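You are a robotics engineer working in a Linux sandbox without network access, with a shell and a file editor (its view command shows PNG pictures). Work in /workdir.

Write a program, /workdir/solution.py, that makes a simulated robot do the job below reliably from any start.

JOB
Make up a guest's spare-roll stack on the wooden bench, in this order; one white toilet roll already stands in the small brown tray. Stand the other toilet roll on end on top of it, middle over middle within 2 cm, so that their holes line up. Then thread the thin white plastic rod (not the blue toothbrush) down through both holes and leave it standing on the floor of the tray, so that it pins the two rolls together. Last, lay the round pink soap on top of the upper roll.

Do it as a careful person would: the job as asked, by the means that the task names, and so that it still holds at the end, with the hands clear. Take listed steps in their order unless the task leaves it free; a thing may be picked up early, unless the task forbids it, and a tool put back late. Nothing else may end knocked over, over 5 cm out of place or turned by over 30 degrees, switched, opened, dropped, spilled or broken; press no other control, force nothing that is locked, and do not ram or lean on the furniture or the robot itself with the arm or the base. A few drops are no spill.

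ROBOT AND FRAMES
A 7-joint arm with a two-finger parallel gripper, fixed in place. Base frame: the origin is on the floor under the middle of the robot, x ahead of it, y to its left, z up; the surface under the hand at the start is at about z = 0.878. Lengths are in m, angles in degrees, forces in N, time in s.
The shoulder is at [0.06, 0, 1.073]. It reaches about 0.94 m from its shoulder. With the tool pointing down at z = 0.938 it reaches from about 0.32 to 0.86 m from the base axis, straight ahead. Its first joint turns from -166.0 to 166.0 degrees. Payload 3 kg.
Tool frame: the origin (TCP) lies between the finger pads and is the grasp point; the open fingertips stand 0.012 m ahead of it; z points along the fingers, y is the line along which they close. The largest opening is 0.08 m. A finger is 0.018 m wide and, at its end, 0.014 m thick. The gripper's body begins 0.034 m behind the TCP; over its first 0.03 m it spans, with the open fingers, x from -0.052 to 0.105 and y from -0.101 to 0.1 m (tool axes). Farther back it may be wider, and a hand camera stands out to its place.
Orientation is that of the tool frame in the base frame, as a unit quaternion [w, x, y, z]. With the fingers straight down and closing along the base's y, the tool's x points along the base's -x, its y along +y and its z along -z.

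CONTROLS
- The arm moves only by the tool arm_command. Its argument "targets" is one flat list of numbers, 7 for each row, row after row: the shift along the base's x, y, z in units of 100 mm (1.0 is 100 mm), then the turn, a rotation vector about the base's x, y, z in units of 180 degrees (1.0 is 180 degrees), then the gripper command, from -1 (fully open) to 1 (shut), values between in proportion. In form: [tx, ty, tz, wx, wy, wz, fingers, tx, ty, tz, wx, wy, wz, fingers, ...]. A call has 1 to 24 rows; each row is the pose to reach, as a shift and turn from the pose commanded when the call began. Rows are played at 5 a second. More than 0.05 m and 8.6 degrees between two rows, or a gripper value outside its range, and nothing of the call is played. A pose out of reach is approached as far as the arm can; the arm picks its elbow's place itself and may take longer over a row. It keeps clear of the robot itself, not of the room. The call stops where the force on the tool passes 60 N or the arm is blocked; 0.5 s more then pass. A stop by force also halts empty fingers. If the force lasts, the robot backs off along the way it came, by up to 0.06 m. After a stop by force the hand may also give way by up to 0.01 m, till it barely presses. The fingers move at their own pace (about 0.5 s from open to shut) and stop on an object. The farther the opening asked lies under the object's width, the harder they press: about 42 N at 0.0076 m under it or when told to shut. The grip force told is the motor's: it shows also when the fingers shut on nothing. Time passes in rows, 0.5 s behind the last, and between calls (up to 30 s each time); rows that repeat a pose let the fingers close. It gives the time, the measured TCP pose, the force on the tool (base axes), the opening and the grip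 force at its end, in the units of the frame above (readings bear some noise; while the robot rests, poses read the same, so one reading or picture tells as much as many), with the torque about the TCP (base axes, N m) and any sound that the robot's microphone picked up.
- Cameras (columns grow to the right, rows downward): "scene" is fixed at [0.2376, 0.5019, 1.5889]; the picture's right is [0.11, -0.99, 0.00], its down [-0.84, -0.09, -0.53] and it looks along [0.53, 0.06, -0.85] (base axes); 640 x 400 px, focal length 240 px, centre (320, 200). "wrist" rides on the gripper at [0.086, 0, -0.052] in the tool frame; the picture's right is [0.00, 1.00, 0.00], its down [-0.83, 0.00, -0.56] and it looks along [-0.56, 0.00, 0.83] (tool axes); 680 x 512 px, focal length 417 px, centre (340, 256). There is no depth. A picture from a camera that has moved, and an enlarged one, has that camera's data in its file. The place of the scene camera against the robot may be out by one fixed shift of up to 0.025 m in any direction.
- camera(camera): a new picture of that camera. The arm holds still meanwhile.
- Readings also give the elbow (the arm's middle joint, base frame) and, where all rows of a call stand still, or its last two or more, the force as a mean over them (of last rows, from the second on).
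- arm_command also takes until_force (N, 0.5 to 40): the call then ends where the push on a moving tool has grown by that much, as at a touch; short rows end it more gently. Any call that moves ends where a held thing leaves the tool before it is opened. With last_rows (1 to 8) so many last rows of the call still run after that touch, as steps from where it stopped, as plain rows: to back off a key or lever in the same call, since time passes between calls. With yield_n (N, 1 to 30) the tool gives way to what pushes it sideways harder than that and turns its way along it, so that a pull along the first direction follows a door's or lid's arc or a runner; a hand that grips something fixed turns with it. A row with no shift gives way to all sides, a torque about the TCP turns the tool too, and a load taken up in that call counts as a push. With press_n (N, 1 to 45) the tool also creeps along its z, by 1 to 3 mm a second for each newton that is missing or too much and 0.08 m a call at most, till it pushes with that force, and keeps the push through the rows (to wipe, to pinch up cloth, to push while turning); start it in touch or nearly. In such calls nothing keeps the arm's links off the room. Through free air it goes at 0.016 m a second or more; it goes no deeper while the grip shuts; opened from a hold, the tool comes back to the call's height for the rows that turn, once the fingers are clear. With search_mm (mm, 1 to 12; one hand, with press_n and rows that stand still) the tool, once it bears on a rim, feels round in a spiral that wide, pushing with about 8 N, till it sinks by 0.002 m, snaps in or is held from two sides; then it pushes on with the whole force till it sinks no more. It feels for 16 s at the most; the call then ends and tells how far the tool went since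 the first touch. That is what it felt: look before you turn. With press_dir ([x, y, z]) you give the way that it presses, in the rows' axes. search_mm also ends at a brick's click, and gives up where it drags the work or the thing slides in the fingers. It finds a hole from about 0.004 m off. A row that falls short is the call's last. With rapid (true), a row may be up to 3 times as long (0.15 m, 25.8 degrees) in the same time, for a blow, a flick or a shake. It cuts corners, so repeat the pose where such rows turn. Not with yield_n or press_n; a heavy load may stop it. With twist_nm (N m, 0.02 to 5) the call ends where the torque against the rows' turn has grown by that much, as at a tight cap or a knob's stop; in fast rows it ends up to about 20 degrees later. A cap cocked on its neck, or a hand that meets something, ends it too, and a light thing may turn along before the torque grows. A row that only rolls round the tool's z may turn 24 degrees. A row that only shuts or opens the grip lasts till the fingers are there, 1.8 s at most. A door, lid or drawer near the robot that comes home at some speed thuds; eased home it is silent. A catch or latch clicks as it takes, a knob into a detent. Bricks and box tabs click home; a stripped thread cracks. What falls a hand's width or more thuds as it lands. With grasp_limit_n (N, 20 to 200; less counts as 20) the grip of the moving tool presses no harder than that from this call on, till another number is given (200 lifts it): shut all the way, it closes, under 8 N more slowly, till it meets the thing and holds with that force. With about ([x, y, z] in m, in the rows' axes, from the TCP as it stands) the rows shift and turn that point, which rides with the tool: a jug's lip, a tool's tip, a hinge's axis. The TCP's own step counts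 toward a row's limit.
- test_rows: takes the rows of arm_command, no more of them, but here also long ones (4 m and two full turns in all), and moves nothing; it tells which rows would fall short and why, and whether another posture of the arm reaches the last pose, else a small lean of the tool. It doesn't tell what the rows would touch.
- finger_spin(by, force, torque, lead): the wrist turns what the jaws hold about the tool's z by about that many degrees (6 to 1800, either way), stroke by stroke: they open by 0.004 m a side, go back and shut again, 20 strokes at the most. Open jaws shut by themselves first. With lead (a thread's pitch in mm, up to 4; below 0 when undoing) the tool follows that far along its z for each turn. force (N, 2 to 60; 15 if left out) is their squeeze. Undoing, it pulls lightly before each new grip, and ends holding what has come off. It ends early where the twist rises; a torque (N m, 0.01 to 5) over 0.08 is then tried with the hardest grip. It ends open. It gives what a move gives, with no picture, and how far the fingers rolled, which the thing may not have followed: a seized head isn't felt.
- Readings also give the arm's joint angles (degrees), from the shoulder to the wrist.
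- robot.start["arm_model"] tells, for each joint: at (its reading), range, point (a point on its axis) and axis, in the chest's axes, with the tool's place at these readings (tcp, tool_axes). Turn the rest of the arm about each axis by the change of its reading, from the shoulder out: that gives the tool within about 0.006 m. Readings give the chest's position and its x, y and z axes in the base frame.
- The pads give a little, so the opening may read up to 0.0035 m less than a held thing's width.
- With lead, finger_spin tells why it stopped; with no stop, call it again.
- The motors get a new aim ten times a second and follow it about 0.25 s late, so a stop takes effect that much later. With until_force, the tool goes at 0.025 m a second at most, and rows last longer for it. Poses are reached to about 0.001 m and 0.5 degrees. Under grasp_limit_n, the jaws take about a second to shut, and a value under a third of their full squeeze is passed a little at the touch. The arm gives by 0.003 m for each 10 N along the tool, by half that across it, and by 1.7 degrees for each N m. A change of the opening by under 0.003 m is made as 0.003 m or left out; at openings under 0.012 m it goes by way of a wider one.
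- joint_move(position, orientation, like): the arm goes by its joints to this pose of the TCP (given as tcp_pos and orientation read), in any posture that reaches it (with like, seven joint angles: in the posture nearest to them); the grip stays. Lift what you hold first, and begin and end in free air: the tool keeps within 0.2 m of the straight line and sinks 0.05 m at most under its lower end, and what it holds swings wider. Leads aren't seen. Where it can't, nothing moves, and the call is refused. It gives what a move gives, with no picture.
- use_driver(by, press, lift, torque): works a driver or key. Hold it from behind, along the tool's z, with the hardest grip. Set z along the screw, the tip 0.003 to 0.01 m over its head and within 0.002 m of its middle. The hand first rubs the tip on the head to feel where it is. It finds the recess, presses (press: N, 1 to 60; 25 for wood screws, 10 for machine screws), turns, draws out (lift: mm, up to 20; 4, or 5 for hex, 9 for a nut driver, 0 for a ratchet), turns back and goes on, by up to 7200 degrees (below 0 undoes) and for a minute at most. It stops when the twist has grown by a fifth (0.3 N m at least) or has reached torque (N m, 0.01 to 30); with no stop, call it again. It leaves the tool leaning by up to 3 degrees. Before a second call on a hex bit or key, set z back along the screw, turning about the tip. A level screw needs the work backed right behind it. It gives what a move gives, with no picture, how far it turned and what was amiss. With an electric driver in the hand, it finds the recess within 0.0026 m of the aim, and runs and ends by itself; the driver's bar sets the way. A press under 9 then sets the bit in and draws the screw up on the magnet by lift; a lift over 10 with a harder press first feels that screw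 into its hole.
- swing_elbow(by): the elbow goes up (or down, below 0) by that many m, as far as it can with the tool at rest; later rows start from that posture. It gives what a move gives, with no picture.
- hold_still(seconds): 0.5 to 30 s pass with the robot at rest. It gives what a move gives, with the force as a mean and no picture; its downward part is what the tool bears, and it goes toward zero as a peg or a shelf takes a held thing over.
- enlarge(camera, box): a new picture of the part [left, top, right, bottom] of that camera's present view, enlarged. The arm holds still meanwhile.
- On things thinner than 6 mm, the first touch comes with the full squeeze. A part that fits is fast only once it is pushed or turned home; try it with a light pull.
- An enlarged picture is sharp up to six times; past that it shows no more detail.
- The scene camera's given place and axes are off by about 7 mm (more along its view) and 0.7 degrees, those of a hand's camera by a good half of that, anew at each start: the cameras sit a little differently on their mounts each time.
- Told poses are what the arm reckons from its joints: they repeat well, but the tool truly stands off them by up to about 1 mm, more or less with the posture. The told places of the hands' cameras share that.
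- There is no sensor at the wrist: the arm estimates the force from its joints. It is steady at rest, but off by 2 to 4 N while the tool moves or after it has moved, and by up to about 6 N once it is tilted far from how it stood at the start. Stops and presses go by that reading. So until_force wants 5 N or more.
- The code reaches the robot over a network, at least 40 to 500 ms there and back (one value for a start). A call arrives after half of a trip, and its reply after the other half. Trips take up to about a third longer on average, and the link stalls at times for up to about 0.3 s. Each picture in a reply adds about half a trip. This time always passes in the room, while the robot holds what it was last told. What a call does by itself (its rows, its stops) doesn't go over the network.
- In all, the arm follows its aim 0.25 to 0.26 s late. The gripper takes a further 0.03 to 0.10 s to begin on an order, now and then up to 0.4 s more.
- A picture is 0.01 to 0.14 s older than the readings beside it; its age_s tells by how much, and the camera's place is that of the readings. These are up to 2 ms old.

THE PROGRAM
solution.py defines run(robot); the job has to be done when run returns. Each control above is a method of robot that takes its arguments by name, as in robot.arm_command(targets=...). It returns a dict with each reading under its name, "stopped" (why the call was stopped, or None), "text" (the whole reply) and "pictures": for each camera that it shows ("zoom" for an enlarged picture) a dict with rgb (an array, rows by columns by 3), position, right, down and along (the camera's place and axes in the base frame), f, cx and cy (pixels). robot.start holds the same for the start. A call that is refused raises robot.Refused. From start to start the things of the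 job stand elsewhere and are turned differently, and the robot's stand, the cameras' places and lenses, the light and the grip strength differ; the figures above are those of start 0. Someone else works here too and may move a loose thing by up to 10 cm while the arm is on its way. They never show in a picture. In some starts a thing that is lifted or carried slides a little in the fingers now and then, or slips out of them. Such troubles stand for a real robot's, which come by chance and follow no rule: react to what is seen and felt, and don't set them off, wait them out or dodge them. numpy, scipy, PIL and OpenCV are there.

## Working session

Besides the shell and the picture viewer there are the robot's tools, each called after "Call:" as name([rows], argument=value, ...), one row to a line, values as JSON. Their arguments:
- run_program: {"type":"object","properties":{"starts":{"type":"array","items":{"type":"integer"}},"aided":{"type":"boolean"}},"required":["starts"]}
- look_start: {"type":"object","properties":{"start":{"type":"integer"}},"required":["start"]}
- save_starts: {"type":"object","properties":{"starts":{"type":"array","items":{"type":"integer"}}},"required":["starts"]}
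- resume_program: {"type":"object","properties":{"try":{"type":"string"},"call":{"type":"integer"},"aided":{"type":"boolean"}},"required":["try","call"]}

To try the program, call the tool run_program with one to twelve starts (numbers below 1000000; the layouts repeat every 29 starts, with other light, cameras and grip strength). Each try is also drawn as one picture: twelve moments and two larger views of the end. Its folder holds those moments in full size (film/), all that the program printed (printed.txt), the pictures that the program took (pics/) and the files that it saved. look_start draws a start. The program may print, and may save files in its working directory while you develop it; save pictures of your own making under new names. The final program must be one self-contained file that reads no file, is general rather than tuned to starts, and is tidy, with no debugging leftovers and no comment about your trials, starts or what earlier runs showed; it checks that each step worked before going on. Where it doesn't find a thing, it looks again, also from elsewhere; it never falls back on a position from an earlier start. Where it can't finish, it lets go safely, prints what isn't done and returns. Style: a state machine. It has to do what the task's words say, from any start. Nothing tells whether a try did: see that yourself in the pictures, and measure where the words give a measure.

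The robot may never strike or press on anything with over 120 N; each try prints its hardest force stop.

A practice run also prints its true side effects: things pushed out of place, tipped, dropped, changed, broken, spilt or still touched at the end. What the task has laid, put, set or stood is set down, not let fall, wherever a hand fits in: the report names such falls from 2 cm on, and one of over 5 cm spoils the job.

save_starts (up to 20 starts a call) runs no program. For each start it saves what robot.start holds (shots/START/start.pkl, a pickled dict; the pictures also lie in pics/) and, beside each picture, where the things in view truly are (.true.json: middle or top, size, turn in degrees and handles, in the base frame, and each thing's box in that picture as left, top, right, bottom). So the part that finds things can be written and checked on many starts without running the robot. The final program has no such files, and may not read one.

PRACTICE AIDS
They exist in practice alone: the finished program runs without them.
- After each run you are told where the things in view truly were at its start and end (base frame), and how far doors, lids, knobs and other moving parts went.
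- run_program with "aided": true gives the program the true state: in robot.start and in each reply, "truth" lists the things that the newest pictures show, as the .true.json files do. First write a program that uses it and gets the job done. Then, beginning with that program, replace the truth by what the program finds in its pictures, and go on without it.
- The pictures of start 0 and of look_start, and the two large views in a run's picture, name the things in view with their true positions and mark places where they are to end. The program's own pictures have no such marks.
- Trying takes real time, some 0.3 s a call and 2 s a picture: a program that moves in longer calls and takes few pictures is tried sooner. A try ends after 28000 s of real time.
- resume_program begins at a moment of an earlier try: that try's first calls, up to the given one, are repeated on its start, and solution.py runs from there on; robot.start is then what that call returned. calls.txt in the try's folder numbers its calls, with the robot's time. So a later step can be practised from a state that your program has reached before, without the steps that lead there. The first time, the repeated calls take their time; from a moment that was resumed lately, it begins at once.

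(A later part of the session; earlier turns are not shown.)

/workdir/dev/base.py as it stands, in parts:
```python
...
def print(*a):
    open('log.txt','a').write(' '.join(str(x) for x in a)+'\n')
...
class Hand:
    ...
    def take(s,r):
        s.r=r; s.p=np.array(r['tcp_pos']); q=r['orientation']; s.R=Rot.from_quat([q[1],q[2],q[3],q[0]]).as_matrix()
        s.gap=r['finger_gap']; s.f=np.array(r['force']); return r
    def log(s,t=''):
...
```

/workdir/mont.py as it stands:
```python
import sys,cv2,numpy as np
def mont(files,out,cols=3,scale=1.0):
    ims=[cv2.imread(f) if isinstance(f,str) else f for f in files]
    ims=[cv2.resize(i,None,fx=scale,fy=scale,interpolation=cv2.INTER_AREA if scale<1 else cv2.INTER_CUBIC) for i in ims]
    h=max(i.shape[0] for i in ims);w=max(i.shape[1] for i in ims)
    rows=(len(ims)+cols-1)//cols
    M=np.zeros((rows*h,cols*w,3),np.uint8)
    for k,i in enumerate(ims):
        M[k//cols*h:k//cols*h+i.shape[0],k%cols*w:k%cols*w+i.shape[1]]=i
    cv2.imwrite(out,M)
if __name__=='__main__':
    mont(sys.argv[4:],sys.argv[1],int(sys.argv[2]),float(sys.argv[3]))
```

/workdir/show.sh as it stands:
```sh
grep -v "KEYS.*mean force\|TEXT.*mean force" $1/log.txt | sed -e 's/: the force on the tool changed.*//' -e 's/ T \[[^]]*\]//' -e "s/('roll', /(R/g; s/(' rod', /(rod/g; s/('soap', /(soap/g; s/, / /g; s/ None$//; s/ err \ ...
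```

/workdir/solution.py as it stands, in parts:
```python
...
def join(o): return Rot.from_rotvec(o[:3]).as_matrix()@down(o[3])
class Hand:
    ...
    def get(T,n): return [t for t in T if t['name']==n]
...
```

```bash
cd /workdir; for s in 3 4 8; do bash show.sh runs/006_start$s 200| grep -E "^(lay|behind|at end|turn|out of|joint angles|down)|KEYS.*(reach|arm)" | sed 's/F \[[^]]*\] gap//' ; echo; done;  bash show.sh runs/006_start5 | grep -B3 MOVED | cut -c1-220
```

```text
lay t=58.6 p [0.3215 0.5552 1.0982]  0.0087 28.4 q [42.3 11.3 24.4 101.0 -5.1 68.7 -68.1]
behind t=73.6 p [0.4106 0.4679 1.1381]  0.0295 0.1 q [25.9 16.7 6.0 109.7 79.9 100.7 53.1]
behind t=75.5 p [0.4038 0.4745 1.0879]  0.0295 0.1 q [26.5 20.8 6.7 110.9 79.3 98.6 48.0]
at end t=78.3 p [0.3806 0.4969 1.0879]  0.0295 0.1 q [28.4 19.8 8.3 112.5 81.2 95.5 47.9]
turn t=86.7 p [0.4125 0.5255 1.1524]  0.0093 35.7 q [30.4 27.9 9.0 85.2 64.0 103.4 47.2]
turn t=89.0 p [0.4179 0.5532 1.1977]  0.0093 36.1 q [35.6 38.8 10.1 55.0 48.1 113.0 43.7]
   KEYS 91.1 {'out of reach approached as far as the arm can': 'row 5 (row 5: the arm is stretched; short by 0.008 m and 4.0 degrees)'}
joint angles: [41.5 50.4 11.6 26.4 37.3 122.9 41.9]
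out of reach approached as far as the arm can: row 5 (row 5: the arm is stretched; short by 0.008 m and 4.0 degrees)

lay t=46.9 p [0.407  0.5129 1.102 ]  0.009 20.3 q [30.6 12.7 27.8 99.1 -6.2 69.8 -67.0]
behind t=59.4 p [0.4813 0.4151 1.1429]  0.0299 0.2 q [11.3 17.7 13.1 108.3 78.9 99.0 54.3]
behind t=60.7 p [0.4755 0.4227 1.093 ]  0.0299 0.1 q [12.2 21.6 13.4 109.7 78.2 96.7 49.1]
at end t=62.9 p [0.4565 0.4483 1.093 ]  0.0299 0.1 q [14.1 20.7 15.0 111.1 80.1 93.7 49.0]
turn t=69.2 p [0.4926 0.4703 1.157 ]  0.0094 22.1 q [17.2 29.0 15.2 83.8 61.9 101.6 48.8]
turn t=71.3 p [0.5021 0.497  1.2016]  0.0094 21.3 q [24.3 41.4 16.0 51.2 45.0 112.6 46.5]
   KEYS 72.8 {'out of reach approached as far as the arm can': 'row 4 (row 4: the arm is stretched; short by 0.008 m and 4.0 degrees)'}
joint angles: [30.4 52.9 17.3 24.4 36.1 122.3 46.6]
out of reach approached as far as the arm can: row 4 (row 4: the arm is stretched; short by 0.008 m and 4.0 degrees)

lay t=55.4 p [0.3964 0.4944 1.0931]  0.0087 21.0 q [48.2 7.9 8.0 105.3 -1.2 67.0 -70.8]
behind t=69.6 p [0.473  0.3957 1.134 ]  0.0297 0.0 q [25.4 15.4 -4.4 111.9 81.0 103.4 51.6]
behind t=71.3 p [0.4671 0.4037 1.084 ]  0.0297 0.0 q [25.7 19.5 -3.5 113.1 80.8 101.6 46.4]
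at end t=74.0 p [0.4471 0.4292 1.0837]  0.0297 0.1 q [27.7 18.2 -1.8 114.9 82.7 98.5 46.3]
turn t=81.5 p [0.4831 0.452  1.1482]  0.0093 20.0 q [30.6 25.5 -3.8 88.7 67.9 106.7 44.1]
turn t=83.7 p [0.4929 0.4783 1.1932]  0.0093 19.5 q [33.3 35.0 -2.4 60.5 53.4 115.0 39.1]
turn t=85.9 p [0.4757 0.5    1.2337]  0.0093 19.2 q [38.1 47.4 -0.8 26.8 40.1 125.5 33.6]
turn t=88.0 p [0.437  0.5107 1.2625]  0.0093 19.6 q [49.5 31.3 -4.1 44.8 19.9 115.3 12.3]
turn t=89.8 p [0.3871 0.5058 1.2714]  0.0093 20.0 q [59.6 10.3 -2.8 75.6 0.4 94.2 -0.4]
down t=101.1 p [0.3877 0.5064 1.0914]  0.0093 19.5 q [58.2 8.8 -1.1 104.2 0.2 67.2 -0.2]
lay t=126.2 p [0.3873 0.5068 1.0936]  0.0486 18.4 q [58.0 8.7 -0.9 104.0 0.2 67.3 -0.1]

over roll t=5.1 p [0.3511 0.6603 1.0619] F [0.9 0.3 2.4] gap 0.0552 0.0 q [54.8 34.3 16.3 71.9 -9.5 75.4 2.1]
  TRUTH over roll [(R[0.317 0.673 0.932] 30.0 0) (R[0.416 0.525 0.936] -141.0 0) (rod[0.569 0.333 0.888] -141.0 90) (soap[0.647 0.435 0.89] 131.0 0)]
  TRUTH near roll [(R[0.268 0.643 0.932] 34.0 0) (R[0.416 0.525 0.936] -141.0 0) (rod[0.569 0.333 0.888] -141.0 90) (soap[0.647 0.435 0.89] 131.0 0)]
MOVED
over roll t=8.1 p [0.3026 0.6318 1.0614] F [0.  1.9 0.9] gap 0.0552 0.1 q [55.7 24.0 16.2 88.0 -7.2 68.8 1.2]
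  TRUTH over roll [(R[0.238 0.624 0.932] 35.0 0) (R[0.416 0.525 0.936] -141.0 0) (rod[0.569 0.333 0.888] -141.0 90) (soap[0.647 0.435 0.89] 131.0 0)]
MOVED
```

```bash
cd /workdir; cat > dev/f1.py <<'E'
import pickle,numpy as np,cv2,sys
sys.path.insert(0,'.')
from mont import mont
from scipy.spatial.transform import Rotation as Rot
np.set_printoptions(precision=4,suppress=True)
P=[]
for s in range(40):
    d=pickle.load(open(f'shots/{s}/start.pkl','rb')); w=d['pictures']['wrist']; q=d['orientation']
    R=Rot.from_quat([*q[1:],q[0]]).as_matrix()
    P.append(np.r_[R.T@(w['position']-d['tcp_pos']),R.T@w['along'],R.T@w['right']])
P=np.array(P); print(P.mean(0),P.std(0),P.min(0),P.max(0),sep='\n')
ims=[]
for f in ['runs/003_start0/pics/014_wrist.png','shots/14/pics/000_wrist.png']:
    im=cv2.imread(f); 
    for x in (100,480):
        c=im[370:512,x:x+110].astype(float); ims.append(cv2.resize((255*(c/255)**0.6).astype(np.uint8),None,fx=4,fy=4,interpolation=cv2.INTER_CUBIC))
mont(ims,'v/a.png',4)
E
python3 dev/f1.py
```

```text
[ 0.0853  0.0003 -0.0519 -0.5623 -0.      0.827   0.0001  1.      0.0001]
[0.0001 0.0002 0.0002 0.0009 0.0011 0.0006 0.0009 0.     0.0011]
[ 0.0851  0.     -0.0523 -0.5642 -0.0039  0.8257 -0.0016  1.     -0.002 ]
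[ 0.0856  0.0006 -0.0515 -0.5597  0.0026  0.8287  0.0021  1.      0.0041]
```

View /workdir/v/a.png

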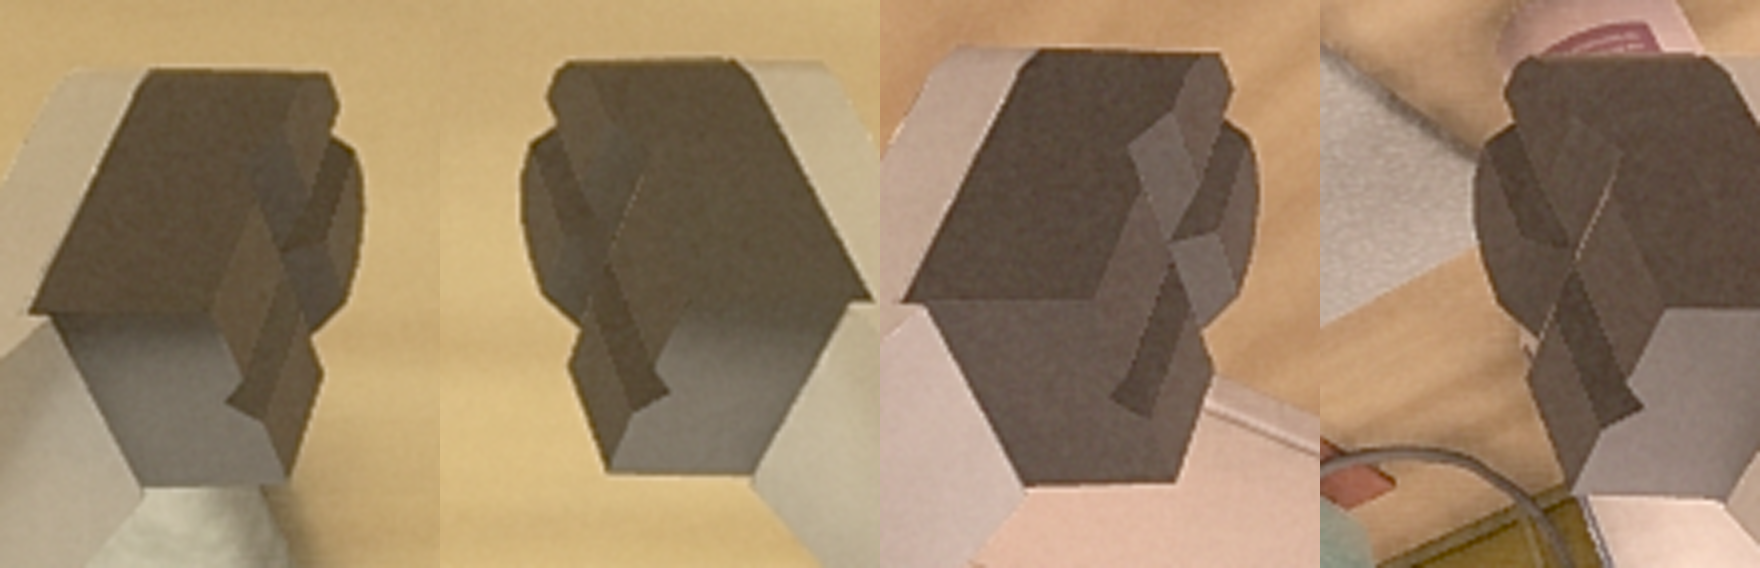

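```bash
cd /workdir; mkdir -p parts; cat > parts/10_geometry.py <<'E'


# ---------------------------------------------------------------- geometry

def unit(v):
    return v / np.linalg.norm(v, axis=-1, keepdims=True)


def heading(degrees):
    """Level unit vector(s) at that angle from the base's x."""
    a = np.radians(degrees)
    return np.stack([np.cos(a), np.sin(a), np.zeros_like(a)], axis=-1)


def bearing(v):
    return float(np.degrees(np.arctan2(v[1], v[0])))


def apart(a, b):
    """Distance between two places as seen from above."""
    return float(np.hypot(a[0] - b[0], a[1] - b[1]))


def at_height(p, z):
    return np.array([p[0], p[1], z])


def turned(axis, degrees):
    return Rotation.from_rotvec(unit(axis) * np.radians(degrees)).as_matrix()


def angle_between(r1, r2):
    return float(np.degrees(Rotation.from_matrix(r1 @ r2.T).magnitude()))


def attitude(yaw, lean=0.0, towards=None):
    """Tool axes with the fingers down and the camera facing `yaw`; `lean` then
    swings the fingertips to the heading `towards` (the yaw if left out)."""
    straight = np.column_stack([-heading(yaw), heading(yaw + 90.0), -UP])
    return turned(heading((yaw if towards is None else towards) - 90.0), lean) @ straight


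def spokes(axis, count):
    """Unit vectors all round an axis."""
    first = unit(np.cross(axis, np.eye(3)[np.argmin(np.abs(axis))]))
    a = np.linspace(0.0, 2 * np.pi, count, endpoint=False)[:, None]
    return np.cos(a) * first + np.sin(a) * np.cross(axis, first)


def lattice(xs, ys, zs):
    return np.stack(np.meshgrid(xs, ys, zs, indexing="ij"), axis=-1).reshape(-1, 3)


def tool_pose(reading):
    w, x, y, z = reading["orientation"]
    return np.array(reading["tcp_pos"], float), Rotation.from_quat([x, y, z, w]).as_matrix()
E
cat > parts/20_view.py <<'E'


# ---------------------------------------------------------------- pictures

class View:
    """A picture of the hand's camera. `mount` is the shift and the turn, in tool
    axes, by which that camera sits off its told place."""

    def __init__(self, picture, reading, mount):
        self.picture = picture
        self.rgb = cv2.GaussianBlur(np.asarray(picture["rgb"], np.float32), (0, 0), 0.8)
        self.blue = np.ascontiguousarray(self.rgb[..., 2])
        self.focal = picture["f"]
        self.middle = np.array([picture["cx"], picture["cy"]]) - 0.5
        self.tcp, self.tool = tool_pose(reading)
        self.gap = reading["finger_gap"]
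        self.remount(mount)

    def remount(self, mount):
        told = np.column_stack([self.picture[k] for k in ("right", "down", "along")])
        self.axes = (Rotation.from_rotvec(self.tool @ mount[3:]) * Rotation.from_matrix(told)).as_matrix()
        self.eye = np.asarray(self.picture["position"], float) + self.tool @ mount[:3]

    def pixels(self, points):
        local = (points - self.eye) @ self.axes
        return self.middle + self.focal * local[..., :2] / np.maximum(local[..., 2:], 1e-3)

    def rays(self, pixels):
        local = (np.asarray(pixels, float) - self.middle) / self.focal
        return np.concatenate([local, np.ones_like(local[..., :1])], axis=-1) @ self.axes.T

    def on_plane(self, pixels, point, normal=UP):
        rays = self.rays(pixels)
        return self.eye + rays * (((point - self.eye) @ normal) / (rays @ normal))[..., None]

    def on_finger(self, points, side):
        """Base places of points given in tool axes, with y counted outward from a pad's face."""
        return self.tcp + ((points + [0.0, self.gap / 2, 0.0]) * [1, side, 1]) @ self.tool.T

    def shows(self, points):
        """Which of the points lie in the picture, and not behind a finger."""
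        free = np.ones(self.blue.shape, np.float32)
        for side in (-1, 1):
            corners = self.pixels(self.on_finger(FINGER_HULL, side))
            cv2.fillConvexPoly(free, cv2.convexHull(corners.astype(np.int32)), 0.0)
        return self.sample(free, points) > 0.99

    def sample(self, image, points):
        return read_pixels(image, self.pixels(points))

    def edges(self, image, points, normals, reach, step=0.00025):
        """Where `image` rises most steeply within `reach` of each point along its
        normal, and by how much over a millimetre (0 where that is not in sight)."""
        offsets = np.arange(-reach - 2 * step, reach + 2.5 * step, step)
        line = points[:, None] + offsets[:, None] * normals[:, None]
        values, seen = self.sample(image, line), self.shows(line)
        rise = (values[:, 4:] - values[:, :-4]) * (seen[:, 4:] & seen[:, :-4])
        rows, best = np.arange(len(points)), np.argmax(rise[:, 1:-1], axis=1) + 1
        before, peak, after = rise[rows, best - 1], rise[rows, best], rise[rows, best + 1]
        shift = np.clip(0.5 * (after - before) / np.maximum(2 * peak - before - after, 1e-6), -1, 1)
        found = points + (offsets[best + 2] + shift * step)[:, None] * normals
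        return found, peak * (peak >= np.maximum(before, after)) * seen[:, len(offsets) // 2]


def read_pixels(image, pixels):
    """Image values at fractional pixels, 0 outside the picture."""
    if image.ndim == 3:
        return np.stack([read_pixels(image[..., c], pixels) for c in range(3)], axis=-1)
    return ndimage.map_coordinates(image, [pixels[..., 1], pixels[..., 0]], order=1)
E
cat > parts/00_head.py <<'E'
"""Make up a guest's spare-roll stack: roll on roll, rod through both, soap on top."""
from dataclasses import dataclass
from itertools import product

import cv2
import numpy as np
from scipy import ndimage
from scipy.optimize import least_squares
from scipy.spatial.transform import Rotation

UP = np.array([0.0, 0.0, 1.0])

# Rough sizes, for recognising things; what matters is measured on the spot.
BENCH_Z = 0.878
ROLL_RADIUS, ROLL_HEIGHT, HOLE_RADIUS = 0.053, 0.098, 0.021
ROD_RADIUS, ROD_LENGTH = 0.005, 0.17
SOAP_RADIUS, SOAP_HEIGHT = 0.026, 0.016

# The gripper in tool axes; on a finger, y counts outward from the face of its pad.
FINGERTIP = 0.012
FINGER_HULL = np.array([[x, y, z] for x in (-0.012, 0.012)
                        for y, z in ((-0.002, 0.014), (0.018, 0.014), (0.03, -0.03), (-0.002, -0.03))])
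E
cat > dev/f2.py <<'E'
import glob,json,pickle,sys
for f in ('00_head','10_geometry','20_view'): exec(open(f'parts/{f}.py').read())
np.set_printoptions(precision=4,suppress=True,linewidth=150)
NOM=np.column_stack([[0,1,0],[-0.827,0,-0.5623],[-0.5623,0,0.827]]); NP=np.array([0.0853,0.0003,-0.0519])
def load(f,gap=0.0799):
    p=json.load(open(f.replace('.png','.json'))); p['rgb']=cv2.imread(f)[...,::-1]
    A=np.column_stack([p[k] for k in('right','down','along')]); R=A@NOM.T; q=Rotation.from_matrix(R).as_quat()
    return View(p,dict(tcp_pos=np.array(p['position'])-R@NP,orientation=[q[3],*q[:3]],finger_gap=gap),np.zeros(6))
vs=[load(f'runs/003_start0/pics/{k}_wrist.png') for k in ('002','004','007','009','011','022','056')]
C=np.array([[0.235,0.654,0.976],[0.337,0.495,0.979]]); sp=spokes(UP,48)
obs=[]
for v in vs:
    for i,c in enumerate(C):
        if v.shows(c+sp*0.03).all():
            e,s=v.edges(v.blue,c+sp*0.021,sp,0.008); obs.append((v,i,v.pixels(e)))
def res(x):
    out=[]
    for v,i,px in obs:
        v.remount(x[:6]); c=C[i]+x[7+3*i:10+3*i]
        out.append((np.linalg.norm(v.on_plane(px,c)-c,axis=1)-x[6])*1000/np.sqrt(24)/0.5)
    return np.r_[np.concatenate(out),x[7:]/0.0004,x[3:6]/0.005]
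r=least_squares(res,np.r_[np.zeros(6),0.021,np.zeros(6)],x_scale=0.001); print(len(obs),r.x*1000,r.fun[:-9].std()*np.sqrt(24)*.5)
v=load('runs/003_start0/pics/014_wrist.png'); v.remount(r.x[:6])
L=[(148,70,'x'),(328,73,'x'),(30,312,'x'),(55,316,'z'),(143,486,'z'),(290,483,'z'),(323,372,'y'),(357,150,'y'),(363,220,'y'),(345,300,'y')]
Rr=[(738,59,'x'),(565,61,'x'),(874,300,'x'),(843,303,'z'),(752,474,'z'),(608,470,'z'),(568,365,'y'),(530,142,'y'),(520,210,'y'),(540,290,'y')]
for pts,ox in ((L,0),(Rr,440)):
    for a,b,k in pts:
        px=np.array([(a-ox)/4-.5+(100 if ox==0 else 480),b/4-.5+370])
        pt,n={'x':([0.0088,0,0],0),'z':([0,0,-0.006],2),'y':([0,-0.04 if ox==0 else .04,0],1)}[k]
        print(k,(v.tool.T@(v.on_plane(px,v.tcp+v.tool@pt,v.tool[:,n])-v.tcp)*1000).round(1))
E
python3 dev/f2.py; python3 - <<'E'
import pickle,numpy as np
def ray(s,u,v):
    p=pickle.load(open(f'/workdir/shots/{s}/start.pkl','rb'))['pictures']['scene']
    d=p['along']+p['right']*(u-320)/p['f']+p['down']*(v-200)/p['f']; return p['position']+d*(0.75-p['position'][2])/d[2]
print('mast foot',ray(1,320,120),ray(3,1483-1280,165),ray(4,503,255),ray(6,1735-1280,312))
E
```

```text
9 [ 3.942  -2.0041 -1.9691 -5.9501 -0.237   1.7458 20.7713  0.1117 -0.3633 -0.252  -0.1917 -0.0712  0.2499] 0.40717832774458634
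x [  8.8 -49.1   9.9]
x [  8.8 -38.5   9.6]
x [  8.8 -49.2  -5.1]
z [  9.9 -47.2  -6. ]
z [ -6.9 -47.4  -6. ]
z [ -6.7 -39.1  -6. ]
y [ -8.6 -40.    1.5]
y [ -2.6 -40.   12.7]
y [ -7.3 -40.   10.8]
y [ -8.5 -40.    6. ]
x [ 8.8 49.1 10. ]
x [ 8.8 38.9  9.9]
x [ 8.8 49.5 -5.1]
z [10.  47.2 -6. ]
z [-6.9 47.5 -6. ]
z [-6.4 39.2 -6. ]
y [-8.5 40.   1.3]
y [-2.2 40.  12.4]
y [-7.3 40.  11. ]
y [-8.6 40.   6.2]
mast foot [-0.13585054  0.20145109  0.75      ] [-0.16217785  0.19726591  0.75      ] [-0.1640934   0.18468738  0.75      ] [-0.15282793  0.20355086  0.75      ]
```

```bash
cd /workdir; df -h . | tail -1; cat > parts/50_hand.py <<'E'


# ---------------------------------------------------------------- the robot

class Trouble(Exception):
    """A step did not work."""


class Slipped(Trouble):
    """The held thing has left the fingers."""


class Arm:
    """The arm's links, for judging a pose before going there."""

    def __init__(self, start):
        model = start["arm_model"]
        self.origin, turn = np.array(start["chest position"]), np.array(start["chest axes"])
        self.rest = np.array(model["at"])
        self.low, self.high = np.array(model["range"]).T
        self.points = np.array(model["point"]) @ turn + self.origin
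        self.hinges = np.array(model["axis"]) @ turn
        self.tcp = np.array(model["tcp"]) @ turn + self.origin
        self.tool = (np.array(model["tool_axes"]) @ turn).T
        self.shoulder = self.points[0]

    def azimuth(self, place):
        return bearing(place - self.shoulder)

    def split(self, place, axes):
        """A pose's lean (a rotation vector) and its yaw, counted within the last joint's range."""
        across = np.cross(-UP, axes[:, 2])
        size = np.linalg.norm(across)
        lean = across / max(size, 1e-9) * np.arctan2(size, -axes[2, 2])
        yaw = bearing(-Rotation.from_rotvec(-lean).apply(axes[:, 0]))
        middle = self.azimuth(place) - (self.low[6] + self.high[6]) / 2
        return lean, middle + (yaw - middle + 180.0) % 360.0 - 180.0

    def forward(self, joints):
        turn, shift, points, hinges = np.eye(3), np.zeros(3), [], []
        steps = Rotation.from_rotvec(self.hinges * np.radians(joints - self.rest)[:, None]).as_matrix()
        for point, hinge, step in zip(self.points, self.hinges, steps):
            points.append(turn @ point + shift)
            hinges.append(turn @ hinge)
            shift, turn = turn @ (point - step @ point) + shift, turn @ step
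        return turn @ self.tcp + shift, turn @ self.tool, np.array(points), np.array(hinges)

    def solve(self, place, axes):
        """Joint angles for a pose, with the elbow up and well off all limits; else None."""
        azimuth = self.azimuth(place)
        joints = np.array([azimuth, 15.0, 0.0, 105.0, 0.0, 70.0, azimuth - self.split(place, axes)[1]])
        moving = [0, 1, 3, 4, 5, 6]
        for _ in range(25):
            tcp, tool, points, hinges = self.forward(joints)
            miss = np.r_[place - tcp, 0.3 * Rotation.from_matrix(axes @ tool.T).as_rotvec()]
            if np.linalg.norm(miss) < 0.001:
                inside = np.all(joints > self.low + 10) and np.all(joints < self.high - 10)
                return joints if inside and joints[3] > 50 and 20 < joints[5] < 160 else None
            slopes = np.hstack([np.cross(hinges, tcp - points), 0.3 * hinges])[moving]
            step = np.degrees(np.linalg.solve(slopes @ slopes.T + 1e-4 * np.eye(6), slopes @ miss))
            joints[moving] += step * min(1.0, 20.0 / np.abs(step).max())
        return None

    def fits(self, place, axes, columns, margin=0.012):
        """Whether the pose is in reach, with the hand's body and the forearm clear of
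        the upright columns, each given as (middle of its top, radius)."""
        if clearance(place + HAND_BODY @ axes.T, columns).min() < margin:
            return False
        joints = self.solve(place, axes)
        if joints is None:
            return False
        _, _, points, hinges = self.forward(joints)
        wrist, forearm, aside = points[5], hinges[4], hinges[5]
        balls = [place - back * axes[:, 2] for back in (0.13, 0.18, 0.23)]
        balls += [wrist - back * forearm + out * aside
                  for back, out in ((0, 0), (0, 0.04), (0, 0.08), (0.07, 0.07), (0.14, 0.05), (0.22, 0))]
        return clearance(np.array(balls), columns).min() > LINK_RADIUS + margin


def clearance(points, columns):
    """Each point's distance from the nearest of the upright columns."""
    nearest = np.full(len(points), np.inf)
    for top, radius in columns:
        aside = np.linalg.norm(points[:, :2] - top[:2], axis=1) - radius
        nearest = np.minimum(nearest, np.hypot(np.maximum(aside, 0), np.maximum(points[:, 2] - top[2], 0)))
    return nearest


class Hand:
    """Moves the tool to poses in the base frame, and watches over what it holds."""

    def __init__(self, robot):
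        self.robot = robot
        self.arm = Arm(robot.start)
        self.reading = robot.start
        self.place, self.axes = tool_pose(robot.start)
        self.opening = WIDEST
        self.held = None
        self.mount = np.zeros(6)

    @property
    def gap(self):
        return self.reading["finger_gap"]

    def look(self):
        return View(self.robot.camera(camera="wrist")["pictures"]["wrist"], self.reading, self.mount)

    def way(self, place, axes, speed):
        """Poses, one for each row, that lead gently from here to a pose."""
        lean0, yaw0 = self.arm.split(self.place, self.axes)
        lean1, yaw1 = self.arm.split(place, axes)
        turn = np.degrees(np.linalg.norm(lean1 - lean0)) + abs(yaw1 - yaw0)
        rows = max(np.linalg.norm(place - self.place) / (speed * ROW_TIME), turn / 8.0)
        steps = np.r_[0.5, np.ones(int(rows)), 0.5] if rows > 0.5 else np.ones(1)
        return [(self.place + t * (place - self.place),
                 Rotation.from_rotvec(lean0 + t * (lean1 - lean0)).as_matrix() @ attitude(yaw0 + t * (yaw1 - yaw0)))
                for t in np.cumsum(steps) / steps.sum()]

    def targets(self, poses):
        rows = [np.r_[10.0 * (place - self.place), Rotation.from_matrix(axes @ self.axes.T).as_rotvec() / np.pi,
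                      1.0 - 2.0 * self.opening / WIDEST] for place, axes in poses]
        return [float(value) for value in np.concatenate(rows)]

    def follow(self, poses, **options):
        """Play the poses. Returns True if a touch ended them early."""
        for first in range(0, len(poses), 24):
            part, before = poses[first:first + 24], self.place
            self.reading = self.robot.arm_command(targets=self.targets(part), **options)
            place, axes = tool_pose(self.reading)
            stopped = self.reading["stopped"]
            lost = self.held is not None and (self.gap < 0.5 * self.held or "left the tool" in (stopped or ""))
            touched = bool(stopped) and "as was asked" in stopped
            arrived = np.linalg.norm(place - part[-1][0]) < 0.004 and angle_between(axes, part[-1][1]) < 1.5
            if touched:
                line = unit(part[-1][0] - before)
                self.place = before + line * ((place - before) @ line)
            elif arrived and not stopped:
                self.place, self.axes = part[-1]
            else:
                self.place, self.axes = place, axes
            if lost:
                self.held = None
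                raise Slipped("it slipped out of the fingers")
            if touched:
                return True
            if stopped or not arrived:
                raise Trouble(stopped or "the arm fell short of its pose")
        return False

    def move(self, place, axes=None, speed=0.2):
        self.follow(self.way(place, self.axes if axes is None else axes, speed))

    def feel(self, place, force=5.0):
        """Creep straight to a place. Returns True if something was touched on the way."""
        return self.follow(self.way(place, self.axes, 0.02), until_force=force)

    def can_move(self, place, axes):
        poses = self.way(place, axes, 0.2)
        poses = poses[::-1][::1 + len(poses) // 24][::-1]
        self.test = self.robot.test_rows(targets=self.targets(poses))
        print(self.test)
        return "short by" not in self.test["text"]

    def spread(self, opening, rows=2, **options):
        self.opening, self.held = opening, None
        self.follow([(self.place, self.axes)] * rows, **options)

    def grip(self, thinnest, thickest):
        """Shut the fingers softly on a thing whose width lies in that range."""
        self.spread(0.0, rows=4, grasp_limit_n=GRIP_FORCE)
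        if not thinnest < self.gap < thickest:
            raise Trouble(f"the fingers shut to {self.gap:.3f} m, which is not the thing's width")
        self.held = self.gap
E
cat >> parts/00_head.py <<'E'
HAND_BODY = np.array([[x, y, z] for z in (-0.034, -0.065, -0.1)
                      for xs, half in (((-0.052, -0.02, 0.01, 0.035), 0.101), ((0.06, 0.085, 0.11), 0.025))
                      for x in xs for y in np.linspace(-half, half, 9)])
LINK_RADIUS = 0.06
WIDEST = 0.08
GRIP_FORCE = 20
ROW_TIME = 0.2
E
cat > dev/wrap.py <<'E'


# ---- development wrapper
import pickle as _pk, builtins as _bi, traceback as _tb
def print(*a):
    open('log.txt','a').write(' '.join(str(x) for x in a)+'\n')
np.set_printoptions(precision=4,suppress=True,linewidth=170)
class _Spy:
    def __init__(s,r):
        s._r=r; s.start=r.start; s.Refused=r.Refused; s.rec=[]; s.last=r.start; s.note('start',{},r.start)
    def note(s,name,kw,out):
        o={k:v for k,v in out.items() if k!='pictures'}
        o['pictures']={c:{k:v for k,v in p.items() if k!='rgb'} for c,p in out.get('pictures',{}).items()}
        st=[f.name for f in _tb.extract_stack() if f.filename.endswith('solution.py')][2:-2]
        s.rec.append((name,kw,o,st))
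        if 'tcp_pos' in out: s.last=out
        if out.get('truth'): s.truth=out['truth']
        for k in out:
            if k.startswith(('heard','out of reach','the ')) or (k.startswith('stopped ') and 'as was asked' not in str(out[k])): print('   !',out.get('time_s'),k,out[k])
    def __getattr__(s,name):
        def f(**kw):
            out=getattr(s._r,name)(**kw); s.note(name,kw,out); return out
        return f
_run=run
def run(robot):
    global SPY
    SPY=_Spy(robot)
    try: _run(SPY)
    except Exception: print(_tb.format_exc()); _bi.print('CRASH')
    finally: _pk.dump(SPY.rec,open('rec.pkl','wb'))
E
cat > dev/e3.py <<'E'
def run(robot):
    h=Hand(robot); S=at_height(h.arm.shoulder,0)
    for a in (60,35,80):
        p=S+heading(a)*0.44+UP*1.24
        if a==60:
            if not h.can_move(p,attitude(a)): h.move(p)
        h.move(p,attitude(a)); h.look()
    rolls=sorted([np.array(t['centre']) for t in robot.truth if t['name']=='toilet roll'],key=lambda c:c[2]); top=rolls[1]+UP*0.049; a=h.arm.azimuth(top)
    for dy,lean,tw,off in [(0,0,0,(0.0,0.05,0.09)),(0,0,0,(0,-0.05,0.09)),(-80,0,0,(0.01,0,0.07)),(80,20,0,(0,0,0.08)),(165,0,0,(0.01,0,0.07)),(165,25,0,(-0.02,0.03,0.12)),(0,28,0,(-0.0,0,0.1)),(0,25,70,(0,0,0.1))]:
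        R=attitude(a+dy,lean,a+tw); p=top-R@off
        q=h.arm.solve(p,R)
        if q is None: print('skip',dy,lean); continue
        h.move(p,R); h.look(); print(q.round(0),h.reading['joint angles'])
    p=top+heading(a-110)*0.16
    h.opening=0.0; h.move(p+UP*0.06,attitude(a+70+180)); h.move(p-UP*0.07); h.look()
    print('touch',h.feel(p-UP*0.11),h.place[2]-0.012,rolls[0][2]-0.049)
    h.move(p+UP*0.06)
E
sed -i 's/p=top+heading(a-110)\*0.16/p=top+heading(a-85)*0.15/; s/attitude(a+70+180)/attitude(a-85)/' dev/e3.py
cat parts/{00,10,20,50}*.py dev/e3.py dev/wrap.py > solution.py
```

```text
/dev/vda        252G  1.7G   80G   3% /
```

Call:
run_program(starts=[1,10,13,14,16,20,28,36], aided=true)

```text
start 1: the program ran to its end; ended at 49 s after 28 calls; force stops 0; side effects: none; picture: runs/007_start1/film.png
truly, at the start (base frame, m): toilet roll middle [0.189, 0.738, 0.931], turned -160.0 degrees; toilet roll middle [0.33, 0.553, 0.935], turned -141.0 degrees; stirring rod middle [0.485, 0.363, 0.887], turned -141.0 degrees; guest soap middle [0.61, 0.295, 0.89], turned 42.0 degrees
truly, at the end (base frame, m): toilet roll middle [0.189, 0.738, 0.931], turned -160.0 degrees; toilet roll middle [0.318, 0.557, 0.935], turned -140.0 degrees; stirring rod middle [0.485, 0.363, 0.887], turned -141.0 degrees; tag tray top [0.322, 0.557, 0.885], turned -140.0 degrees; guest soap middle [0.61, 0.295, 0.89], turned 42.0 degrees; tag tray middle [0.322, 0.557, 0.893], turned -140.0 degrees; silk wash bottle cap middle [0.785, 0.556, 1.043], turned -45.0 degrees; flannel middle [0.523, 0.78, 0.884], its own corners [[0.301, 0.802, 0.885], [0.495, 0.569, 0.885], [0.733, 0.758, 0.885], [0.54, 0.991, 0.885]], 100% lying open; silk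 wash bottle middle [0.785, 0.556, 0.966], turned -45.0 degrees; kitchen scale tare button middle [0.293, 0.865, 0.901], slid to -0.0 (shut 0.0, open 0.002)
truly, parts that move: kitchen scale tare button slides from 0 (shut) to 2 (open) mm: -0 at the start, -0 to -0 on the way, -0 at the end

start 10: the program ran to its end; ended at 56 s after 28 calls; force stops 0; side effects: none; picture: runs/007_start10/film.png
truly, at the start (base frame, m): toilet roll middle [0.121, 0.634, 0.939], turned 109.0 degrees; toilet roll middle [0.27, 0.576, 0.943], turned -129.0 degrees; stirring rod middle [0.46, 0.421, 0.895], turned -129.0 degrees; tag tray top [0.27, 0.576, 0.894], turned -129.0 degrees; guest soap middle [0.505, 0.493, 0.898], turned 101.0 degrees
truly, at the end (base frame, m): toilet roll middle [0.121, 0.634, 0.939], turned 109.0 degrees; toilet roll middle [0.259, 0.578, 0.943], turned -128.0 degrees; stirring rod middle [0.46, 0.421, 0.895], turned -129.0 degrees; guest soap middle [0.505, 0.493, 0.898], turned 101.0 degrees; tag tray middle [0.263, 0.578, 0.901], turned -129.0 degrees; flannel middle [0.414, 0.837, 0.893], its own corners [[0.192, 0.814, 0.893], [0.428, 0.624, 0.893], [0.624, 0.858, 0.893], [0.388, 1.047, 0.893]], 100% lying open; silk wash bottle middle [0.716, 0.671, 0.974], turned -33.0 degrees
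truly, parts that move: kitchen scale tare button slides from 0 (shut) to 2 (open) mm: -0 at the start, -0 to -0 on the way, -0 at the end

start 13: the program ran to its end; ended at 43 s after 28 calls; force stops 0; side effects: none; picture: runs/007_start13/film.png
truly, at the start (base frame, m): toilet roll middle [0.127, 0.693, 0.927], turned 122.0 degrees; toilet roll middle [0.338, 0.526, 0.931], turned -140.0 degrees; stirring rod middle [0.495, 0.338, 0.883], turned -140.0 degrees; tag tray top [0.338, 0.526, 0.882], turned -140.0 degrees; guest soap middle [0.485, 0.229, 0.886], turned -115.0 degrees
truly, at the end (base frame, m): toilet roll middle [0.127, 0.693, 0.927], turned 122.0 degrees; toilet roll middle [0.326, 0.531, 0.931], turned -140.0 degrees; stirring rod middle [0.495, 0.338, 0.883], turned -140.0 degrees; tag tray top [0.33, 0.53, 0.882], turned -140.0 degrees; guest soap middle [0.485, 0.229, 0.886], turned -115.0 degrees; tag tray middle [0.33, 0.53, 0.889], turned -140.0 degrees; flannel middle [0.529, 0.756, 0.881], its own corners [[0.306, 0.775, 0.881], [0.502, 0.544, 0.881], [0.739, 0.736, 0.881], [0.543, 0.966, 0.881]], 100% lying open; silk wash bottle middle [0.793, 0.535, 0.962], turned -44.0 degrees
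truly, parts that move: kitchen scale tare button slides from 0 (shut) to 2 (open) mm: -0 at the start, -0 to -0 on the way, -0 at the end

start 14: the program ran to its end; ended at 41 s after 28 calls; force stops 0; side effects: none; picture: runs/007_start14/film.png
truly, at the start (base frame, m): toilet roll middle [0.077, 0.774, 0.921], turned -51.0 degrees; toilet roll middle [0.278, 0.575, 0.925], turned -132.0 degrees; stirring rod middle [0.461, 0.412, 0.877], turned -132.0 degrees; guest soap middle [0.376, 0.393, 0.88], turned 178.0 degrees; tag tray middle [0.278, 0.575, 0.883], turned -132.0 degrees
truly, at the end (base frame, m): toilet roll middle [0.077, 0.774, 0.921], turned -51.0 degrees; toilet roll middle [0.265, 0.577, 0.925], turned -130.0 degrees; stirring rod middle [0.461, 0.412, 0.877], turned -132.0 degrees; guest soap middle [0.376, 0.393, 0.88], turned 178.0 degrees; tag tray middle [0.27, 0.578, 0.883], turned -131.0 degrees; silk wash bottle cap middle [0.727, 0.651, 1.034], turned -36.0 degrees; flannel middle [0.433, 0.83, 0.875], its own corners [[0.209, 0.816, 0.875], [0.438, 0.616, 0.875], [0.643, 0.841, 0.875], [0.415, 1.04, 0.875]], 100% lying open; silk wash bottle middle [0.727, 0.651, 0.956], turned -36.0 degrees; rubber stamp middle [0.683, 0.85, 0.908], turned -42.0 degrees; kitchen scale tare button middle [0.192, 0.877, 0.891], slid to -0.0 (shut 0.0, open 0.002)
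truly, parts that move: kitchen scale tare button slides from 0 (shut) to 2 (open) mm: -0 at the start, -0 to -0 on the way, -0 at the end; clothes peg jaw turns from 0 (shut) to 17 (open) degrees: -0 at the start, -0 to -0 on the way, -0 at the end

start 16: the program ran to its end; ended at 47 s after 28 calls; force stops 0; side effects: none; picture: runs/007_start16/film.png
truly, at the start (base frame, m): toilet roll middle [0.169, 0.62, 0.932], turned 80.0 degrees; toilet roll middle [0.352, 0.515, 0.936], turned -136.0 degrees; stirring rod middle [0.521, 0.337, 0.888], turned -136.0 degrees; guest soap middle [0.572, 0.424, 0.89], turned -123.0 degrees
truly, at the end (base frame, m): toilet roll middle [0.169, 0.62, 0.932], turned 80.0 degrees; toilet roll middle [0.342, 0.519, 0.936], turned -135.0 degrees; stirring rod middle [0.521, 0.337, 0.888], turned -136.0 degrees; guest soap middle [0.572, 0.424, 0.89], turned -123.0 degrees; tag tray middle [0.346, 0.518, 0.894], turned -136.0 degrees; silk wash bottle cap middle [0.805, 0.553, 1.044], turned -40.0 degrees; silk wash bottle middle [0.805, 0.553, 0.967], turned -40.0 degrees; flannel middle [0.527, 0.756, 0.886], its own corners [[0.304, 0.761, 0.886], [0.515, 0.543, 0.886], [0.738, 0.75, 0.886], [0.528, 0.967, 0.886]], 100% lying open; rubber stamp middle [0.779, 0.755, 0.919], turned -46.0 degrees
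truly, parts that move: kitchen scale tare button slides from 0 (shut) to 2 (open) mm: -0 at the start, -0 to -0 on the way, -0 at the end; right detergent cupboard door turns from 0 (shut) to 95 (open) degrees: 0 at the start, 0 to 0 on the way, 0 at the end

start 20: the program ran to its end; ended at 45 s after 28 calls; force stops 0; side effects: none; picture: runs/007_start20/film.png
truly, at the start (base frame, m): toilet roll middle [0.069, 0.661, 0.935], turned -7.0 degrees; toilet roll middle [0.23, 0.581, 0.938], turned -128.0 degrees; stirring rod middle [0.423, 0.43, 0.89], turned -128.0 degrees; tag tray top [0.23, 0.581, 0.889], turned -128.0 degrees; guest soap middle [0.536, 0.351, 0.893], turned 179.0 degrees
truly, at the end (base frame, m): toilet roll middle [0.069, 0.661, 0.935], turned -7.0 degrees; toilet roll middle [0.218, 0.582, 0.939], turned -128.0 degrees; stirring rod middle [0.423, 0.43, 0.89], turned -128.0 degrees; tag tray top [0.222, 0.582, 0.889], turned -128.0 degrees; guest soap middle [0.536, 0.351, 0.893], turned 179.0 degrees; tag tray middle [0.222, 0.582, 0.896], turned -128.0 degrees; flannel middle [0.368, 0.845, 0.888], its own corners [[0.147, 0.817, 0.888], [0.387, 0.633, 0.888], [0.578, 0.87, 0.888], [0.338, 1.054, 0.888]], 100% lying open; silk wash bottle middle [0.673, 0.685, 0.969], turned -32.0 degrees
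truly, parts that move: kitchen scale tare button slides from 0 (shut) to 2 (open) mm: -0 at the start, -0 to -0 on the way, -0 at the end

start 28: the program ran to its end; ended at 46 s after 28 calls; force stops 0; side effects: none; picture: runs/007_start28/film.png
truly, at the start (base frame, m): toilet roll middle [0.104, 0.732, 0.937], turned -98.0 degrees; toilet roll middle [0.275, 0.58, 0.941], turned -135.0 degrees; stirring rod middle [0.448, 0.406, 0.893], turned -135.0 degrees; tag tray top [0.275, 0.58, 0.891], turned -135.0 degrees; guest soap middle [0.302, 0.456, 0.896], turned -36.0 degrees; tag tray middle [0.275, 0.58, 0.899], turned -135.0 degrees
truly, at the end (base frame, m): toilet roll middle [0.104, 0.732, 0.937], turned -98.0 degrees; toilet roll middle [0.262, 0.582, 0.941], turned -137.0 degrees; stirring rod middle [0.448, 0.406, 0.893], turned -135.0 degrees; guest soap middle [0.302, 0.456, 0.896], turned -36.0 degrees; tag tray middle [0.267, 0.583, 0.899], turned -135.0 degrees; flannel middle [0.444, 0.826, 0.89], its own corners [[0.221, 0.825, 0.891], [0.437, 0.612, 0.891], [0.655, 0.824, 0.891], [0.44, 1.036, 0.891]], 100% lying open; silk wash bottle middle [0.727, 0.629, 0.972], turned -39.0 degrees; kitchen scale tare button middle [0.207, 0.887, 0.907], slid to -0.0 (shut 0.0, open 0.002)
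truly, parts that move: kitchen scale tare button slides from 0 (shut) to 2 (open) mm: -0 at the start, -0 to -0 on the way, -0 at the end

start 36: the program ran to its end; ended at 43 s after 28 calls; force stops 0; side effects: none; picture: runs/007_start36/film.png
truly, at the start (base frame, m): toilet roll middle [0.092, 0.77, 0.928], turned 136.0 degrees; toilet roll middle [0.288, 0.546, 0.932], turned -137.0 degrees; stirring rod middle [0.454, 0.366, 0.884], turned -137.0 degrees; tag tray top [0.288, 0.546, 0.883], turned -137.0 degrees; guest soap middle [0.491, 0.237, 0.886], turned 146.0 degrees
truly, at the end (base frame, m): toilet roll middle [0.092, 0.77, 0.928], turned 136.0 degrees; toilet roll middle [0.277, 0.55, 0.932], turned -137.0 degrees; stirring rod middle [0.454, 0.366, 0.884], turned -137.0 degrees; tag tray top [0.28, 0.549, 0.883], turned -137.0 degrees; guest soap middle [0.491, 0.237, 0.886], turned 146.0 degrees; tag tray middle [0.28, 0.549, 0.89], turned -137.0 degrees; flannel middle [0.468, 0.785, 0.882], its own corners [[0.245, 0.793, 0.882], [0.452, 0.572, 0.882], [0.679, 0.775, 0.882], [0.472, 0.996, 0.882]], 100% lying open; silk wash bottle middle [0.743, 0.577, 0.963], turned -41.0 degrees
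truly, parts that move: kitchen scale tare button slides from 0 (shut) to 2 (open) mm: -0 at the start, -0 to -0 on the way, -0 at the end
```

```bash
cd /workdir; cut -c1-420 runs/007_start1/log.txt; grep -h touch runs/007_start*/log.txt | tr '\n' ';'; head -1 runs/007_start14/log.txt | cut -c1-300
cat > dev/data.py <<'E'
import glob,json,pickle,sys,os,re
sys.path.insert(0,'/workdir')
from mont import mont
for f in sorted(glob.glob('/workdir/parts/*.py')): exec(compile(open(f).read(),f,'exec'))
np.set_printoptions(precision=4,suppress=True,linewidth=170)
def load(run,mount=np.zeros(6),pick=None):
    rec=pickle.load(open(run+'/rec.pkl','rb')); files=sorted(glob.glob(run+'/pics/*_wrist.png')); out=[]; k=0
    for name,kw,o,st in rec:
        if 'tcp_pos' in o: last=o
        if 'wrist' in o['pictures']:
            f=files[k]; k+=1
            if pick and not pick(k-1,st): continue
            p=dict(o['pictures']['wrist']); p['rgb']=cv2.imread(f)[...,::-1]
            v=View(p,last,mount); v.truth=o.get('truth'); v.file=f; v.stack=st; out.append(v)
    return out
def tr(v,name): return [t for t in v.truth or [] if t['name'].endswith(name) and 'centre' in t]
E
cat > dev/f3.py <<'E'
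exec(open('dev/data.py').read())
sp=spokes(UP,48)
SEG=[((8.8,0.5,10.5),(8.8,8,10.5),(0,0,1)),((8.8,9,9),(8.8,9,-4),(0,1,0)),((8,7.5,-6),(-6,7.5,-6),(0,1,0)),((-7.5,0.5,-6),(-7.5,6.5,-6),(-1,0,0)),((-8.5,0,-5),(-8.5,0,0.5),(0,-1,0)),((-3,0,12.4),(-7.3,0,11),(0,-1,0)),((-7.3,0,11),(-8.5,0,6.5),(0,-1,0))]
P=np.concatenate([np.linspace(a,b,6) for a,b,n in SEG])/1000; N=np.repeat([n for a,b,n in SEG],6,0).astype(float)
A=[];mounts={}
for run in sorted(glob.glob('runs/007_start*')):
    vs=load(run); C=np.array(sorted([t['centre'] for t in tr(vs[1],'roll')],key=lambda c:c[2]))+UP*.049
    print([k for k,v in enumerate(vs) if tr(v,'roll') and min(apart(t['centre'],C[1]) for t in tr(v,'roll'))>0.002],len(vs),end=' ')
    vs=vs[1:-1]; obs=[]
    for v in vs:
        for i,c in enumerate(C):
            if v.shows(c+sp*0.03).all():
                cc=c.copy()
                for reach in (0.012,0.006,0.003):
                    e,s=v.edges(v.blue,cc+sp*0.021,sp,reach); cc=cc+2*(e.mean(0)-cc)
                obs.append((v,i,v.pixels(e)))
    def res(x):
        out=[]
        for v,i,px in obs:
            v.remount(x[:6]); c=C[i]+x[7+3*i:10+3*i]
            out.append((np.linalg.norm(v.on_plane(px,c)-c,axis=1)-x[6])*1000/np.sqrt(24)/0.4)
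        return np.r_[np.concatenate(out),x[7:]/0.0007,x[3:6]/0.005]
    r=least_squares(res,np.r_[np.zeros(6),0.021,np.zeros(6)],x_scale=0.001); print(run,len(obs),(r.x*1000).round(1),'%.2f'%(r.fun[:-9].std()*np.sqrt(24)*.4))
    mounts[run]=r.x[:6]
    v=vs[0]; v.remount(r.x[:6]); img=np.mean([u.rgb[...,1] for u in vs],0)
    for side in (-1,1):
        p=v.on_finger(P,side); n=(N*[1,side,1])@v.tool.T
        e,s=v.edges(img,p,n,0.003); A.append(((e-p)*n).sum(1)*1000)
A=np.array(A); print(np.median(A,0).reshape(-1,6).round(2)); print(A.reshape(len(A),-1,6).mean(2).std(0))
pickle.dump(mounts,open('dev/mounts.pkl','wb'))
E
python3 dev/f3.py
```

```text
{'stopped': None, 'text': 'every row is in reach', 'every row is in reach': '', 'truth': [{'name': 'toilet roll', 'centre': [0.189, 0.738, 0.931], 'size': [0.108, 0.105, 0.098], 'yaw': -160.0, 'tilt': 0, 'foot_top_z': [0.882, 0.98]}, {'name': 'toilet roll', 'centre': [0.33, 0.553, 0.935], 'size': [0.108, 0.105, 0.098], 'yaw': -141.0, 'tilt': 0, 'foot_top_z': [0.886, 0.984]}, {'name': 'stirring rod', 'centre': [0.485,
[ 59.  12.   0. 103.   0.  65.  -5.] [70.4, 12.1, -12.1, 102.6, 2.8, 65.5, -6.6]
[ 69.  12.   0. 103.   0.  65.   5.] [79.0, 12.0, -11.2, 102.9, 2.4, 65.2, 3.0]
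[ 63.  13.   0. 105.   0.  63.  79.] [83.0, 13.4, -21.6, 104.7, 5.6, 62.7, 75.3]
[ 64.  -1.   0. 128.  -0.  33. -80.] [72.5, -0.8, -8.6, 128.1, 0.1, 32.5, -80.3]
[  64.   11.    0.  107.    0.   62. -165.] [73.8, 10.9, -10.4, 107.2, 2.5, 62.2, -166.5]
[  66.   -5.    0.  128.   -2.   32. -161.] [74.9, -5.0, -8.4, 127.9, -3.5, 32.1, -160.2]
[ 64.  -7.   0. 136.  -0.  22.   0.] [59.0, -6.6, 5.0, 136.5, 1.5, 22.0, -1.0]
[ 54.   7.   0. 111.  29.  60. -24.] [55.8, 7.2, -1.9, 111.3, 28.8, 60.3, -24.3]
touch True 0.8825 0.882
touch True 0.8825 0.882;touch True 0.8899 0.8899999999999999;touch True 0.879 0.878;touch True 0.8714999999999999 0.872;touch True 0.883 0.883;touch True 0.8859 0.886;touch True 0.8877 0.888;touch True 0.8792 0.879;{'stopped': None, 'text': 'every row is in reach', 'every row is in reach': '', 'truth': [{'name': 'toilet roll', 'centre': [0.077, 0.774, 0.921], 'size': [0.108, 0.105, 0.098], 'yaw': -51.0, 'tilt': 0, 'foot_top_z': [0.872, 0.97]}, {'name': 'toilet roll', 'centre': [0.278, 0.575, 0.925], 'size': [0
[12] 13 runs/007_start1 13 [-0.6  1.   5.6 -2.2 -3.3  1.1 21.1  0.2  0.3  0.3  0.2 -0.2  0.1] 0.30
[12] 13 runs/007_start10 15 [ 0.5 -2.4 -0.7  1.2  5.4  1.6 20.9 -0.1  0.1 -0.5  0.4 -0.1  0.1] 0.40
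[12] 13 runs/007_start13 12 [ 6.6  0.1 -4.   4.9 -2.6  4.5 20.8 -0.3  0.6  0.3 -0.3  0.2  0.4] 0.40
[12] 13 runs/007_start14 12 [-0.1 -3.4 -2.2  5.5  6.9 10.1 21.2  1.2  3.5 -3.3  0.3 -1.2 -0. ] 1.00
[12] 13 runs/007_start16 13 [ 4.4 -1.1 -0.  -8.  -2.4 -3.2 20.8 -0.1 -0.3 -0.4 -0.2 -0.5 -0.4] 0.40
[12] 13 runs/007_start20 14 [ 1.1 -4.4  0.2  1.   0.9  3.4 20.8 -1.1  0.3 -0.3 -1.6  0.4  0.4] 0.38
[12] 13 runs/007_start28 13 [ 2.5  4.5 -1.2 -2.3  4.2  3.9 21.   0.4  0.2 -0.4 -0.3 -0.1 -0.2] 0.35
[12] 13 runs/007_start36 12 [ 3.7 -2.9 -5.5 -4.2  4.1  5.4 20.7 -0.7  0.6 -0.2 -0.5  0.7 -0.2] 0.44
[[-2.75 -2.75 -2.75 -2.75 -2.75 -2.75]
 [-2.75 -2.75 -2.75 -2.75 -2.75 -2.75]
 [-2.75 -2.75 -2.75 -2.75 -2.75 -2.75]
 [-2.75 -2.75 -2.75 -2.75 -2.75 -2.75]
 [-2.75 -2.75 -2.75 -2.75 -2.75 -2.75]
 [-2.75 -2.75 -2.75 -2.75 -2.75 -2.75]
 [-2.75 -2.75 -2.75 -2.75 -2.75 -2.75]]
[0. 0. 0. 0. 0. 0. 0.]
```

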